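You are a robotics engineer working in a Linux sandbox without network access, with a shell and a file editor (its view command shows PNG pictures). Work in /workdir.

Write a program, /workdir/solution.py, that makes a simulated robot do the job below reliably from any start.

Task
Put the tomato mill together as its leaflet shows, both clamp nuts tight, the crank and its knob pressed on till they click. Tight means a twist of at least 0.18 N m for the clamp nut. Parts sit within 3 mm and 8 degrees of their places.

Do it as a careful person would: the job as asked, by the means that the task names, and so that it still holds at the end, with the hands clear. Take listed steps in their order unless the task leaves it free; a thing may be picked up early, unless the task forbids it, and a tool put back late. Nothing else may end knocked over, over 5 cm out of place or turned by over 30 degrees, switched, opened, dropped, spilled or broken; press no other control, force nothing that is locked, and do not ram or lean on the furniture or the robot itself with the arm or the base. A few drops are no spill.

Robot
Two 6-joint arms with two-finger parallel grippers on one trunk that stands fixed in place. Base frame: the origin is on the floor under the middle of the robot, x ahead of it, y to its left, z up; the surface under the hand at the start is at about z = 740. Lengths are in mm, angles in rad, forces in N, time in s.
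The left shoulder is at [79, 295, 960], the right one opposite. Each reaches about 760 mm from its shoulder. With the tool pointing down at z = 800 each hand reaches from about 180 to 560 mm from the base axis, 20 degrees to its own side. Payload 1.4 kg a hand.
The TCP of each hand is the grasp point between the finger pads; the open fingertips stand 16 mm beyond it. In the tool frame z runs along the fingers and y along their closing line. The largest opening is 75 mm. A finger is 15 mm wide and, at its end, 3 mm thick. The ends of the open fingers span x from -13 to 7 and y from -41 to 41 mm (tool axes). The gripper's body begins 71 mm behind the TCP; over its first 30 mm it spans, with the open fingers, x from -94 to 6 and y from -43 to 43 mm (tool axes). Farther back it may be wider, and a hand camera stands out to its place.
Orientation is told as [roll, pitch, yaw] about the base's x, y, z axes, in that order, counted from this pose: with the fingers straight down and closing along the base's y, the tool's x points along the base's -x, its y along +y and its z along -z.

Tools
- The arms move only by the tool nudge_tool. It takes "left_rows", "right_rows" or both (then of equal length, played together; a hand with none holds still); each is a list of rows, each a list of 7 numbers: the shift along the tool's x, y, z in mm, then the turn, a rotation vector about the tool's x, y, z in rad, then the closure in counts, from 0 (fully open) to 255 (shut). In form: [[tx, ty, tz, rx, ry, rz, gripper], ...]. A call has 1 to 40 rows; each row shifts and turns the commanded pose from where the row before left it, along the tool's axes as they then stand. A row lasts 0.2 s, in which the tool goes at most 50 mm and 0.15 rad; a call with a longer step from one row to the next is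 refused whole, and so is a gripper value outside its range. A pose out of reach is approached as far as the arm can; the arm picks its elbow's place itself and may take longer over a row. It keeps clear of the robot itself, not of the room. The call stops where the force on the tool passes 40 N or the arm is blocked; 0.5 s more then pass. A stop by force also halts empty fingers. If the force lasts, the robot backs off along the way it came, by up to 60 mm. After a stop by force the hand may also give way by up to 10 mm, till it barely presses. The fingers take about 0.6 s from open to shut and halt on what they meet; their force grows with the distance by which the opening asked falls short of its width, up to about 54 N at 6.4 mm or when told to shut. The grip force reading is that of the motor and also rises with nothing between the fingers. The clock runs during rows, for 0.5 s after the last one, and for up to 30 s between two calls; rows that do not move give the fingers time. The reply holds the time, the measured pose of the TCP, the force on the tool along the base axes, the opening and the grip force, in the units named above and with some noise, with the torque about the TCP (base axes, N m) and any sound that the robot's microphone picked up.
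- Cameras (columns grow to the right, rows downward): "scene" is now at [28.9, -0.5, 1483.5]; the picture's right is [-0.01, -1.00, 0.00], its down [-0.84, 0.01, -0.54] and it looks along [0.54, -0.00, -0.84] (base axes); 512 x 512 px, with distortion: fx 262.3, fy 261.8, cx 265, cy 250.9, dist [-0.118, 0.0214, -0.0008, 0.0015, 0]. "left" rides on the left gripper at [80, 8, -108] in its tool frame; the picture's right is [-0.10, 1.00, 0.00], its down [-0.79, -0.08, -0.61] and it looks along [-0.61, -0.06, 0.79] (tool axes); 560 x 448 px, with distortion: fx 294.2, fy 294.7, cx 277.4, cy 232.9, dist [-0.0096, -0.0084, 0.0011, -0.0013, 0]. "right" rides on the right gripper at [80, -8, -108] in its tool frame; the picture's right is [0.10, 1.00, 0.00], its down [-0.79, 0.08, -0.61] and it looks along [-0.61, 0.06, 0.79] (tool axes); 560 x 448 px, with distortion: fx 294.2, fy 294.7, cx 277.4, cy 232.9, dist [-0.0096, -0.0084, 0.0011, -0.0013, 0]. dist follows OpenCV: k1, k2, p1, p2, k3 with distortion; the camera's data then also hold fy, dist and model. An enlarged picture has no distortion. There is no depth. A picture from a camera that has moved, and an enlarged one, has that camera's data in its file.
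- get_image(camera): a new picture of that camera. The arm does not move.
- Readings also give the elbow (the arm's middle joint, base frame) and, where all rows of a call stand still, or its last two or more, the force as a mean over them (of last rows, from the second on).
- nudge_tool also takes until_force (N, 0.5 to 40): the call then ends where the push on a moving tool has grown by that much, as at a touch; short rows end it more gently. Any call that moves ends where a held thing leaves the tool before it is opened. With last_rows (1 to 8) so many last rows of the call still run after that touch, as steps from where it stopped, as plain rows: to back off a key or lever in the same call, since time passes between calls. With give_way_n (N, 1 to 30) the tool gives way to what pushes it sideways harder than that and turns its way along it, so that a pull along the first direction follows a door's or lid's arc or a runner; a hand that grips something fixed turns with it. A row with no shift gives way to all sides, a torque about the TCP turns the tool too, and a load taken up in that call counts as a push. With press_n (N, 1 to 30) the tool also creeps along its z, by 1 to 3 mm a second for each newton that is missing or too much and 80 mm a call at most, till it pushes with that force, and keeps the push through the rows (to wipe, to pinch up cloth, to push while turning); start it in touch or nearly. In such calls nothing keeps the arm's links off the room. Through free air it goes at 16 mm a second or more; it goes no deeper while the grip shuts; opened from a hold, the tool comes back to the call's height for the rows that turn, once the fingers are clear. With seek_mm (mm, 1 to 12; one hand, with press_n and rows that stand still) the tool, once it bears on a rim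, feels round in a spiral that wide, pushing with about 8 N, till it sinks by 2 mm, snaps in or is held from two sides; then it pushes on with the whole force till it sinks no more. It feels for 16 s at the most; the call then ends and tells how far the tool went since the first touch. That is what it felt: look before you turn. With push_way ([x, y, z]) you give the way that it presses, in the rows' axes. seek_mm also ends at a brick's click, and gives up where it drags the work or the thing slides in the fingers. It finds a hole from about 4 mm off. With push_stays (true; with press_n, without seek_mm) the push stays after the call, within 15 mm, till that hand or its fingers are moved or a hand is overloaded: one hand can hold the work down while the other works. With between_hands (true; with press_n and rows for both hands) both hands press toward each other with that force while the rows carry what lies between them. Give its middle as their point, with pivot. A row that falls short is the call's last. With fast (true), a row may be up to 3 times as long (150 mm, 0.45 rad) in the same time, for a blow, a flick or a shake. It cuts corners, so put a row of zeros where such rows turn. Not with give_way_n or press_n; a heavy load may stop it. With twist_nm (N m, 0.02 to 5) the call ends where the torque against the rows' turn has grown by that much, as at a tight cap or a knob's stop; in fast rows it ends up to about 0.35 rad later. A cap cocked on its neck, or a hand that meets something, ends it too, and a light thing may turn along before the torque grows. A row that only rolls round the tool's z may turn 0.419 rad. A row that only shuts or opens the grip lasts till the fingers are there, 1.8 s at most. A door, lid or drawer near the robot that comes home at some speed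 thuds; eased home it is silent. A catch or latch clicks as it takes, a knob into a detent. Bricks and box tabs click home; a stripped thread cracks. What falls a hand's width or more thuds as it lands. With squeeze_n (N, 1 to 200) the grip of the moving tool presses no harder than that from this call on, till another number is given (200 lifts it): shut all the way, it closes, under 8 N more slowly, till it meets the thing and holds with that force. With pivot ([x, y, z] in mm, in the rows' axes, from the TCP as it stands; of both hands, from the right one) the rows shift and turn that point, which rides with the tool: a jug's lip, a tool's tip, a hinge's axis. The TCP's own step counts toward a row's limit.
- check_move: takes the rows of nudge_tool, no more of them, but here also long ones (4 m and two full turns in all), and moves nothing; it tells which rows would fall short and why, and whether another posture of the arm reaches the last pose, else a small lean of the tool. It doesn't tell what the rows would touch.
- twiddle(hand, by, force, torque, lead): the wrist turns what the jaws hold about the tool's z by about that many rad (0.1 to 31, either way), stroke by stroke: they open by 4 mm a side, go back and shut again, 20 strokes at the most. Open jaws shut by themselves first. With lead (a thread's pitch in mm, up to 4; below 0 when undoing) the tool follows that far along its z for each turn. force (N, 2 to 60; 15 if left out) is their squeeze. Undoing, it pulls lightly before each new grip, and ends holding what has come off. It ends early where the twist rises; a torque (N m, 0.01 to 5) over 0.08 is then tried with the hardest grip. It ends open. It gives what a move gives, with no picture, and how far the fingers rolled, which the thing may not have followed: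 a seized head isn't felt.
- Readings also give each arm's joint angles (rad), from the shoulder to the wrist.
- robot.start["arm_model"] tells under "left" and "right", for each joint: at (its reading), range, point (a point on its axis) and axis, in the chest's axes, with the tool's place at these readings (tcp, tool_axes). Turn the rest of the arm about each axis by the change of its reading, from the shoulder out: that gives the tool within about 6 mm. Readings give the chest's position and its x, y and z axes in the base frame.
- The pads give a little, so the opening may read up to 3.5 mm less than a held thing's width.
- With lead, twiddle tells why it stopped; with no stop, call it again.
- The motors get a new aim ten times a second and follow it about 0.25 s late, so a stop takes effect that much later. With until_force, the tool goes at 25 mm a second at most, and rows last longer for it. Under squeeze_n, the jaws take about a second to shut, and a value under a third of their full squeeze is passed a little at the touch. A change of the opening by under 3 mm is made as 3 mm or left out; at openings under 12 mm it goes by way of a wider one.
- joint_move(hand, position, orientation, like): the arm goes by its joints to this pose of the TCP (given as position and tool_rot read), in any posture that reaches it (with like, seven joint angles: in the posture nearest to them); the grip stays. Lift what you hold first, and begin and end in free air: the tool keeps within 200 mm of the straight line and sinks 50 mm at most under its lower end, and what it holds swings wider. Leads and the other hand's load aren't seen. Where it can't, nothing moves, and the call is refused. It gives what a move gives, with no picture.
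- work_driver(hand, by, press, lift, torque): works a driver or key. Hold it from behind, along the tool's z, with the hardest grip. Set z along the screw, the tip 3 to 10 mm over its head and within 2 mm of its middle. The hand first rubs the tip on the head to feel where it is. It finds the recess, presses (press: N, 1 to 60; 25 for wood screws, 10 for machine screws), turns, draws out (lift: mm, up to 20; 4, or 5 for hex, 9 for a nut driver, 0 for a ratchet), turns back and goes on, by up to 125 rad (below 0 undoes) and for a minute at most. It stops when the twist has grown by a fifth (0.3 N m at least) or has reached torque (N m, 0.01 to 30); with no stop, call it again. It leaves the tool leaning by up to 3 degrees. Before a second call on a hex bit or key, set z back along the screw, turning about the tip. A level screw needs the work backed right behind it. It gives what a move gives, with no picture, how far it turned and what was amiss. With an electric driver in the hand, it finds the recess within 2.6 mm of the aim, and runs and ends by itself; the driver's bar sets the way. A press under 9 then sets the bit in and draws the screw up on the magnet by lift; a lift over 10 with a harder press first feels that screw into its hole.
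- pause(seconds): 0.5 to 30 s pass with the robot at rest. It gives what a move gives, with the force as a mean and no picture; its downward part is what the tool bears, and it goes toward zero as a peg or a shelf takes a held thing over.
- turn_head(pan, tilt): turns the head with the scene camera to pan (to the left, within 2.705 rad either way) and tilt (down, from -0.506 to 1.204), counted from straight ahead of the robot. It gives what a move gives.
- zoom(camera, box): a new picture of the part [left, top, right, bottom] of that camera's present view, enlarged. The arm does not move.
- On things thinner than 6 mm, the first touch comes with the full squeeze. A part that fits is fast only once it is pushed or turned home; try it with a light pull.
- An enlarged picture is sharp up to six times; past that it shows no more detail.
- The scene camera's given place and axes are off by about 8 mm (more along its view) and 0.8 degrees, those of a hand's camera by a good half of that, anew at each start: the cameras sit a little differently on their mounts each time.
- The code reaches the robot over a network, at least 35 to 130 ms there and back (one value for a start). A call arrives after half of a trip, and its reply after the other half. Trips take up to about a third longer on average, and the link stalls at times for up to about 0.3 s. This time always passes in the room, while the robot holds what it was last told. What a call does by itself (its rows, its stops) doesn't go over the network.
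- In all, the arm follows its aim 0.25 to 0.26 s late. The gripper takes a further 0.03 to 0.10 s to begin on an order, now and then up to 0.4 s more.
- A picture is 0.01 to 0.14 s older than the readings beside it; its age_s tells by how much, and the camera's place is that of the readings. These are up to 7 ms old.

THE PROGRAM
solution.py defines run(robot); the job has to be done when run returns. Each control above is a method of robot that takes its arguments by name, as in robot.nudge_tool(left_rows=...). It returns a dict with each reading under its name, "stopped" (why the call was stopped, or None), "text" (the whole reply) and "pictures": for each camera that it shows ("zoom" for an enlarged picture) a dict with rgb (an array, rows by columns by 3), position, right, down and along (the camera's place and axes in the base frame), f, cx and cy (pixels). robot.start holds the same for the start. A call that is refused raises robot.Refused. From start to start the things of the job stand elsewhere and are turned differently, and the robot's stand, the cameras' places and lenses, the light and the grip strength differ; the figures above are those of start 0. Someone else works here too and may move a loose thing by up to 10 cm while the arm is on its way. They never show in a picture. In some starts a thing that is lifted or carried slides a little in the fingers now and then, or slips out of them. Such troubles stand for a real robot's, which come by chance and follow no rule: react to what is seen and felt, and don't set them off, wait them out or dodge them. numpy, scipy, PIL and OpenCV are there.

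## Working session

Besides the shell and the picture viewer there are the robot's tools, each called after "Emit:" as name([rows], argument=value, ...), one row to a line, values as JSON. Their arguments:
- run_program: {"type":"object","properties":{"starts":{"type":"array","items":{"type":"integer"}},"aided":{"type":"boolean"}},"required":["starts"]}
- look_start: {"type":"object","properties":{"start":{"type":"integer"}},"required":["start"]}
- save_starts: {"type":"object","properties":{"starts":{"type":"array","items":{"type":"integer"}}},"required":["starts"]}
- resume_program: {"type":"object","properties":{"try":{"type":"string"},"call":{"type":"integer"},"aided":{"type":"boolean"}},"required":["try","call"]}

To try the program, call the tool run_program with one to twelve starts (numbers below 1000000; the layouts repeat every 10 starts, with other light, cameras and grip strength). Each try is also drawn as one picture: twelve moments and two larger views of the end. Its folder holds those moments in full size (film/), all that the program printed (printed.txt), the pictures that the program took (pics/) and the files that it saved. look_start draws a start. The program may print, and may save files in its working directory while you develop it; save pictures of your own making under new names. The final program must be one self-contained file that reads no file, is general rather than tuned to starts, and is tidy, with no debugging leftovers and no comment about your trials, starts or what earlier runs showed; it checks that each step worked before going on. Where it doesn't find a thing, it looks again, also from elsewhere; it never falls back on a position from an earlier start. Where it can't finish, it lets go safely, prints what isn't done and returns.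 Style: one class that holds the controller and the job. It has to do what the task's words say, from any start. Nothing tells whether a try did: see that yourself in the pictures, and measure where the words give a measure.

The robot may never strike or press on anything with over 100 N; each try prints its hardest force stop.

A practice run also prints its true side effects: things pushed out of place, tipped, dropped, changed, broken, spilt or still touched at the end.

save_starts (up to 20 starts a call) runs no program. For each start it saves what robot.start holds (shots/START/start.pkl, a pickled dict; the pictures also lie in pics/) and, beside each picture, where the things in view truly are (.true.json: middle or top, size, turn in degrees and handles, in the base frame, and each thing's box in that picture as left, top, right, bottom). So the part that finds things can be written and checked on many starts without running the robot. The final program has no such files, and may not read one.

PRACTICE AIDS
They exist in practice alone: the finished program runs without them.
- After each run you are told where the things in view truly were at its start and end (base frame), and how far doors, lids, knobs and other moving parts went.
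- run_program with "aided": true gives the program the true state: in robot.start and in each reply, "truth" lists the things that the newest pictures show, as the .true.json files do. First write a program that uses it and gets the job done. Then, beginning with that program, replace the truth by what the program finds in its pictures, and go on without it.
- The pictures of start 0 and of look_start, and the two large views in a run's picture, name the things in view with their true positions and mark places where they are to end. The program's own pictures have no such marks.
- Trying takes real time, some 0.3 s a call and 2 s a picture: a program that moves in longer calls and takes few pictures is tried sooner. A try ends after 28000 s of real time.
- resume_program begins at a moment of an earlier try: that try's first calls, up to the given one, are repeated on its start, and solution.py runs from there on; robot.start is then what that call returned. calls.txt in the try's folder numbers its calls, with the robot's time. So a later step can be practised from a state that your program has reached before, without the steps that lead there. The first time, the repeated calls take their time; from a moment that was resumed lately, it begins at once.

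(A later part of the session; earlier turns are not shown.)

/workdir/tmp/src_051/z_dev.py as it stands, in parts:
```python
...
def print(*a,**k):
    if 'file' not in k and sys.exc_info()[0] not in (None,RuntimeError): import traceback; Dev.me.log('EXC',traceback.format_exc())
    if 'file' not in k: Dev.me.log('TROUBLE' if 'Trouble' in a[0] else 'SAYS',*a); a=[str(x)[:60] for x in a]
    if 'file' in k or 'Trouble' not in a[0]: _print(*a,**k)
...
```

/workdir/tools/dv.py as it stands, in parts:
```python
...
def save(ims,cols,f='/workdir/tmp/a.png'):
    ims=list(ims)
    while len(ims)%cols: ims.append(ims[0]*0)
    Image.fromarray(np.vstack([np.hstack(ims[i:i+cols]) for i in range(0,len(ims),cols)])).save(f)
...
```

```bash
cd /workdir; cmp solution.py tmp/final_candidate_051.py && cp solution.py tmp/final_051.py; ls runs/051_start213 runs/051_start213/film; head -c 1200 runs/051_start213/calls.txt; echo; grep -n -i -E 'twist|click|thud|left the tool|crack' runs/051_start213/calls.txt | cut -c1-260 | head -50; grep -n "def screw_down" -A28 solution.py; grep -n "def press_home" -A28 solution.py
```

```text
runs/051_start213:
calls.txt
film
film.png
pics
printed.txt
solution.py

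runs/051_start213/film:
00_0s.png
01_49s.png
02_85s.png
03_161s.png
04_231s.png
05_294s.png
06_387s.png
07_506s.png
08_629s.png
09_821s.png
10_1013s.png
11_1226s.png
1 1.2 s turn_head
2 1.4 s get_image
3 4.2 s nudge_tool
4 7.9 s nudge_tool
5 8.1 s zoom
6 8.4 s zoom
7 8.6 s zoom
8 8.7 s zoom
9 8.9 s zoom
10 9.1 s zoom
11 41.7 s nudge_tool
12 41.9 s get_image
13 45.4 s nudge_tool
14 45.6 s get_image
15 48.5 s nudge_tool
16 48.6 s get_image
17 52.0 s nudge_tool
18 52.1 s get_image
19 55.7 s nudge_tool
20 55.8 s get_image
21 57.7 s nudge_tool
22 57.8 s get_image
23 72.3 s nudge_tool
24 75.0 s nudge_tool
25 75.2 s get_image
26 78.7 s nudge_tool
27 78.9 s get_image
28 81.8 s nudge_tool
29 81.9 s get_image
30 85.2 s nudge_tool
31 85.4 s get_image
32 88.9 s nudge_tool
33 89.0 s get_image
34 90.9 s nudge_tool
35 91.1 s get_image
36 107.1 s nudge_tool
37 107.2 s zoom
38 107.4 s zoom
39 107.6 s zoom
40 107.7 s zoom
41 108.0 s zoom
42 108.2 s zoom
43 139.4 s nudge_tool
44 145.5 s nudge_tool
45 145.7 s get_image
46 147.7 s nudge_tool
47 149.0 s nudge_tool
48 149.8 s nudge_tool
49 150.7 s nudge_tool
50 151.6 s nudge_tool
51 152.4 s nudge_tool
52 153.5 s nudge_tool
53 155.4 s nudge_tool
54 161.0 s nudge_tool
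55 161.1 s zoom
56 163.2 s nudge_tool
57 164.4 s nudge_tool
58 165.3 s nudge_tool
59 166.4 s nudge_tool
60 167.6 s nudge_tool
61 172.3 s nudge_tool
62 17
1790:    def screw_down(self, arm, nut):
1791-        """Turns the gripped nut down its stud, stroke by stroke, until several in a row end at the full twist."""
1792-        self.send(arm, [self.posture(arm, raised(self.tool(arm), -3))])
1793-        self.steady_bowl(self.other(arm))
1794-        seat, stops = (self.tool(arm) @ nut.hold)[:3, 3] - UP * self.height(arm), 0
1795-        for _ in range(22):
1796-            before = self.roll(arm)
1797-            pace = 0.07 if stops else 0.28 if 3 < nut.turned < 28 else 0.14
1798-            free = self.twist(arm, -STROKE - before, pace, twist_nm=NUT_TWISTS[stops])
1799-            nut.turned += before - self.roll(arm)
1800-            gap = max(nut.part.loose - PITCH * nut.turned / (2 * np.pi), 0)
1801-            if not free and gap > 1.5:      # it sticks on the way down, so it is backed off and not forced
1802-                back = min(1.0, STROKE - self.roll(arm))
1803-                self.twist(arm, back, 0.14)
1804-                nut.turned -= back
1805-            self.ease_off(arm)
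1806-            stops = 0 if free or gap > 1.5 else stops + 1
1807-            if stops == len(NUT_TWISTS):
1808-                self.release_bowl(self.other(arm))
1809-                return
1810-            self.regrip(arm, nut, seat + UP * (gap + 1.5), STROKE if stops else 2 * STROKE)
1811-        raise RuntimeError("the nut doesn't come tight")
1812-
1813-    # ------------------------------------------------------------ the push fits
1814-
1815-    def press_home(self, arm, thing):
1816-        """Pushes straight down, harder and harder, until the part clicks."""
1817-        start, trim, heard = self.tool(arm), np.zeros(3), False
1818-        way = -UP - 0.08 * self.bowl.pose[:3, :2] @ thing.seat[:2, 3] / CRANK_ARM     # to between the bowl's legs
1815:    def press_home(self, arm, thing):
1816-        """Pushes straight down, harder and harder, until the part clicks."""
1817-        start, trim, heard = self.tool(arm), np.zeros(3), False
1818-        way = -UP - 0.08 * self.bowl.pose[:3, :2] @ thing.seat[:2, 3] / CRANK_ARM     # to between the bowl's legs
1819-        for force in (6, 10, 13, 16, 19, 22, 25, 28, 28):
1820-            self.send(arm, [self.pushing(arm, pose_of(self.tool(arm)[:3, 3], start[:3, :3]), force * way + trim)] * 3)
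1821-            if heard:
1822-                break
1823-            heard = any(word in str(self.reading.get("heard")) for word in ("snap", "click"))
1824-            thing.clicked |= heard
1825-            trim += 0.3 * (force * way + self.read(arm, "mean force"))
1826-        self.ease_off(arm)
1827-        if not thing.clicked:
1828-            raise RuntimeError(f"the {thing.kind} doesn't click home")
1829-
1830-    # ------------------------------------------------------------ the job
1831-
1832-    def get_ready(self):
1833-        self.reading = self.robot.turn_head(pan=0.0, tilt=1.05)
1834-        picture = self.picture("scene")
1835-        self.head.lens = make_view(picture, camera_pose(picture))
1836-        self.survey()
1837-        for arm in self.arms:
1838-            self.calibrate(arm)
1839-        self.survey()
1840-
1841-    def seats(self, thing, start):
1842-        """The poses in the mill that will do for a part that comes from this one, and the hands that may fit it."""
1843-        height, paddle, crank = KINDS[thing.kind].seat, self.things["paddle"].in_bowl, self.things["crank"].in_bowl
```

View /workdir/runs/051_start213/film.png

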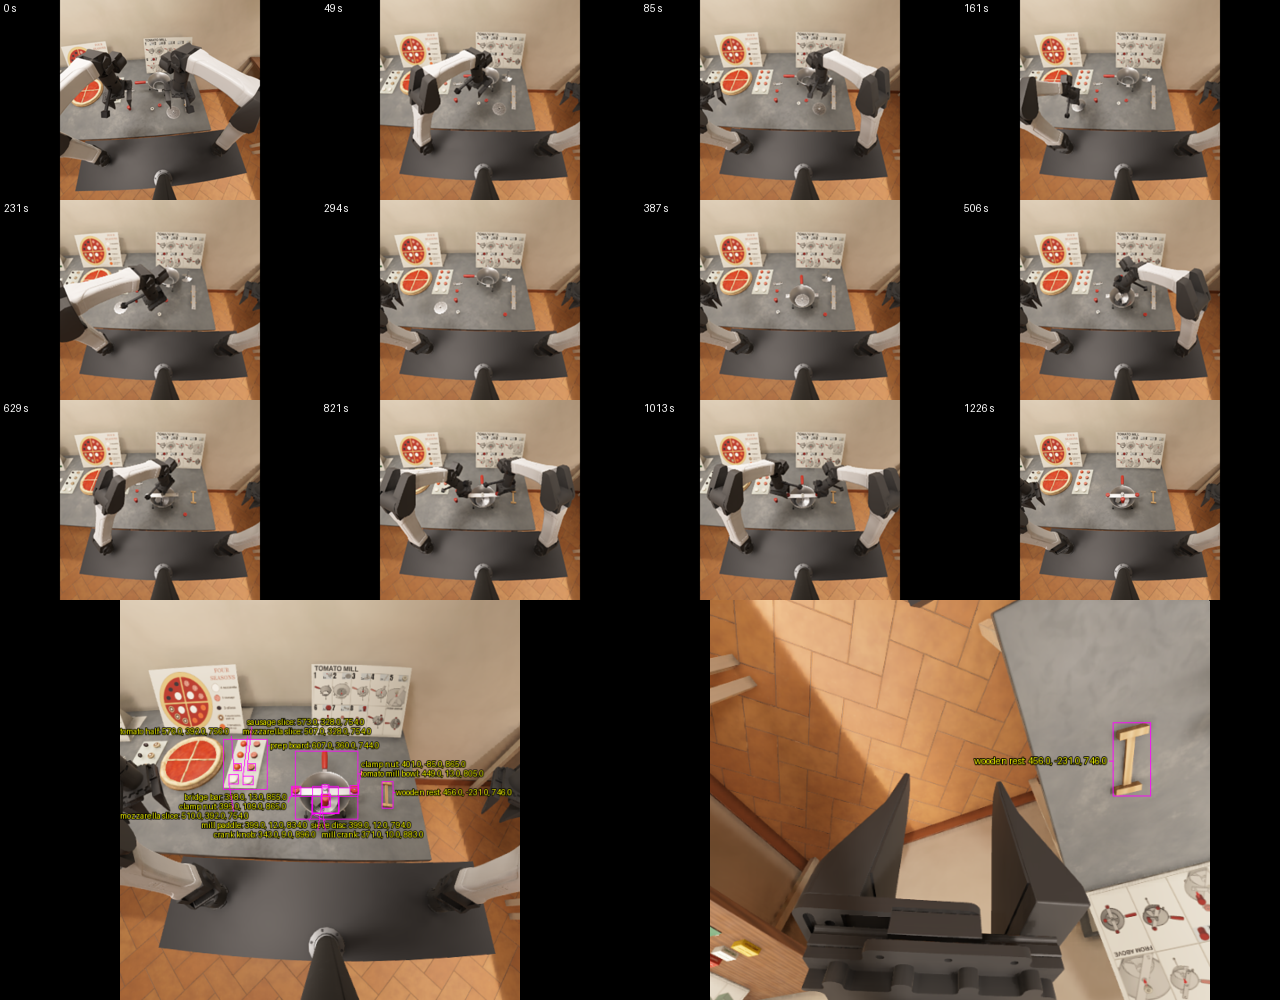

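```bash
cd /workdir; cmp solution.py runs/051_start213/solution.py && echo same; grep -n "^NUT_TWISTS" solution.py; for i in $(seq 210 219); do echo "$i: $(tr '\n' '|' < runs/051_start$i/printed.txt)"; done; ls runs/051_start213/pics | grep png | tr '\n' ' ' | cut -c1-4500; python3 - <<'E'
import glob
from PIL import Image,ImageDraw
M=Image.new('RGB',(5*300,2*300))
for k,s in enumerate(range(210,220)):
    im=Image.open(sorted(glob.glob(f'runs/051_start{s}/film/*.png'))[-1]).convert('RGB'); w,h=im.size
    c=im.crop((int(w*.40),int(h*.36),int(w*.64),int(h*.60))).resize((300,300),Image.LANCZOS)
    ImageDraw.Draw(c).text((4,4),str(s),fill=(255,255,0)); M.paste(c,(k%5*300,k//5*300))
M.save('tmp/ends_051.png'); print(im.size)
E
```

```text
same
971:NUT_TWISTS = (0.28, 0.4, 0.4)       # N m at which a nut's last strokes end, well over the 0.18 that count as tight
210: The tomato mill is assembled.|
211: The tomato mill is assembled.|
212: The tomato mill is assembled.|
213: Trouble: the bush isn't where it was.|Trouble: the right hand was stopped in row 4 (right hand): the held thing left the tool; the commanded pose is now the measured one.|The tomato mill is assembled.|
214: The tomato mill is assembled.|
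215: The tomato mill is assembled.|
216: The tomato mill is assembled.|
217: The tomato mill is assembled.|
218: Trouble: the nut isn't where it was.|The tomato mill is assembled.|
219: Trouble: the fingers missed the bush.|The tomato mill is assembled.|
000_left.png 000_right.png 000_scene.png 002_scene.png 006_zoom.png 007_zoom.png 008_zoom.png 009_zoom.png 010_zoom.png 011_zoom.png 014_left.png 016_left.png 019_left.png 021_left.png 024_left.png 026_left.png 030_right.png 033_right.png 035_right.png 038_right.png 040_right.png 043_right.png 046_zoom.png 047_zoom.png 048_zoom.png 049_zoom.png 050_zoom.png 051_zoom.png 055_left.png 067_zoom.png 076_left.png 082_zoom.png 083_zoom.png 084_zoom.png 085_zoom.png 086_zoom.png 087_zoom.png 091_left.png 092_zoom.png 096_left.png 107_zoom.png 117_right.png 125_zoom.png 133_zoom.png 134_zoom.png 135_zoom.png 136_zoom.png 137_zoom.png 138_zoom.png 142_left.png 144_left.png 152_left.png 155_left.png 163_left.png 165_left.png 166_zoom.png 169_left.png 180_left.png 185_right.png 197_zoom.png 198_zoom.png 199_zoom.png 200_zoom.png 201_zoom.png 202_zoom.png 206_right.png 207_zoom.png 211_right.png 218_right.png 220_right.png 221_zoom.png 225_right.png 241_right.png 244_right.png 255_right.png 256_zoom.png 257_zoom.png 260_right.png 283_right.png 287_left.png 288_zoom.png 291_left.png 302_left.png 303_zoom.png 306_zoom.png 322_zoom.png 336_left.png 341_right.png 348_right.png 349_zoom.png 352_zoom.png 366_left.png 463_right.png 467_left.png 474_left.png 475_zoom.png 478_zoom.png 493_right.png 592_left.png 596_left.png 603_zoom.png 612_left.png 622_left.png 623_zoom.png 626_zoom.png 645_left.png 648_left.png 656_left.png 657_zoom.png 660_zoom.png 683_left.png 
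(640, 400)
```

View /workdir/tmp/ends_051.png

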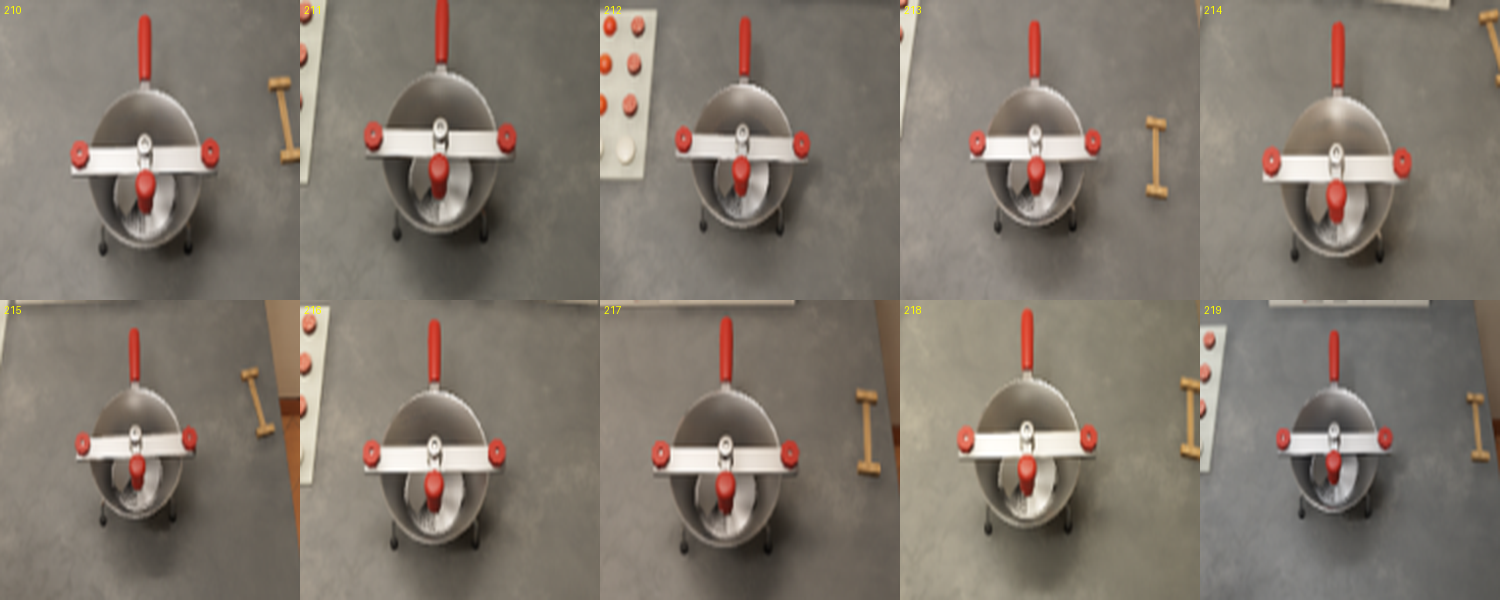

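```bash
cd /workdir; python3 - <<'E'
from PIL import Image,ImageDraw
N='117_right 125_zoom 133_zoom 134_zoom 135_zoom 136_zoom 137_zoom 138_zoom 142_left 185_right 206_right 207_zoom 211_right 218_right 221_zoom'.split()
M=Image.new('RGB',(5*300,3*250))
for k,n in enumerate(N):
    im=Image.open(f'runs/051_start213/pics/{n}.png').convert('RGB'); im.thumbnail((300,250))
    ImageDraw.Draw(im).text((4,4),n,fill=(255,255,0)); M.paste(im,(k%5*300,k//5*250))
M.save('tmp/drop_213.png')
E
sed -n '92,125p' runs/051_start213/calls.txt | tr '\n' ';'
```

```text
92 249.0 s nudge_tool;93 249.9 s nudge_tool;94 250.9 s nudge_tool;95 252.0 s nudge_tool;96 261.5 s nudge_tool;97 262.6 s nudge_tool;98 268.4 s nudge_tool;99 268.5 s get_image;100 271.6 s nudge_tool;101 272.7 s nudge_tool;102 273.6 s nudge_tool;103 274.6 s nudge_tool;104 276.5 s nudge_tool;105 279.8 s nudge_tool;106 280.0 s zoom;107 285.8 s nudge_tool;108 287.1 s nudge_tool;109 287.9 s nudge_tool;110 289.0 s nudge_tool;111 290.2 s nudge_tool;112 293.9 s nudge_tool;113 294.1 s zoom;114 294.2 s zoom;115 294.4 s zoom;116 294.6 s zoom;117 294.7 s zoom;118 294.9 s zoom;119 325.9 s nudge_tool;120 331.6 s nudge_tool;121 331.8 s get_image;122 333.3 s nudge_tool;123 333.4 s get_image;124 334.6 s nudge_tool;125 336.4 s nudge_tool;
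```

View /workdir/tmp/drop_213.png

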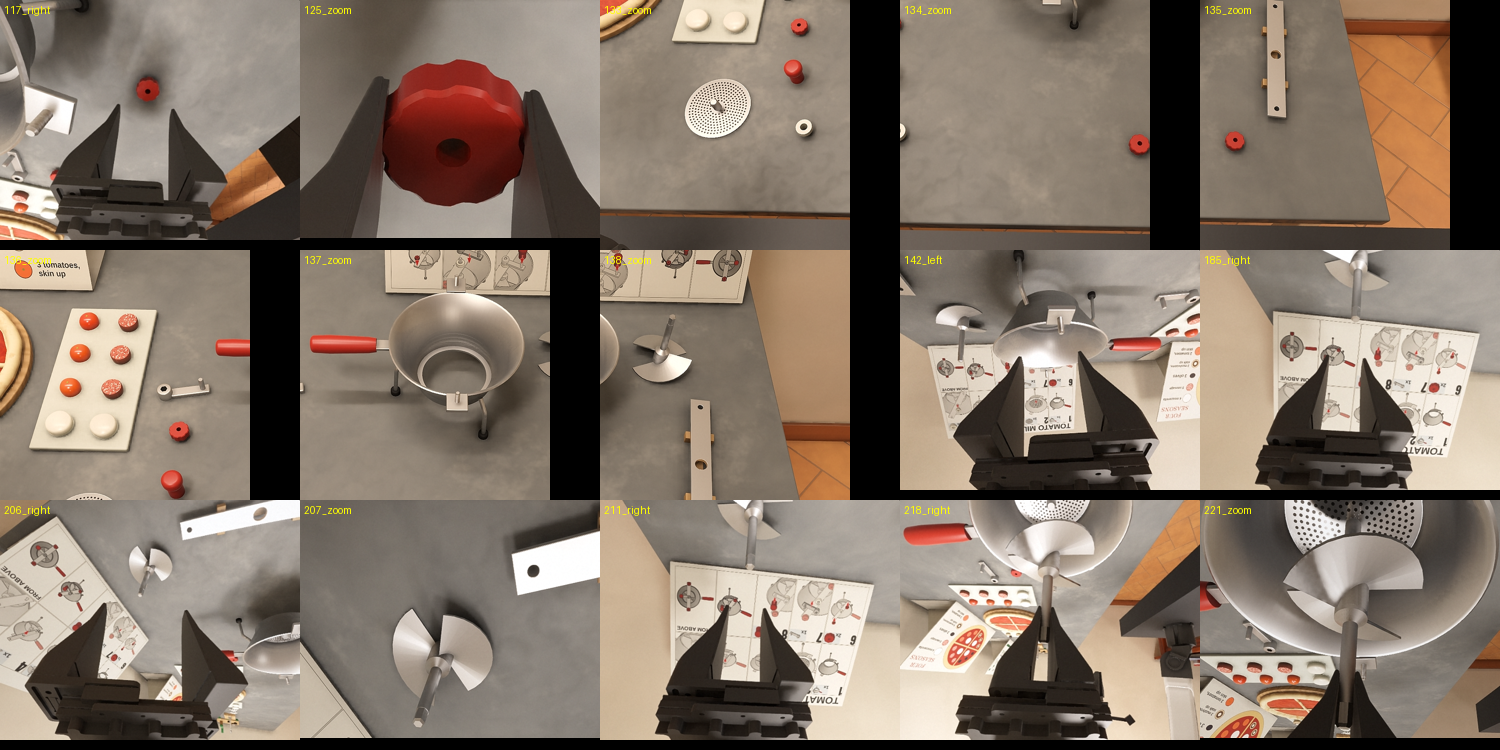

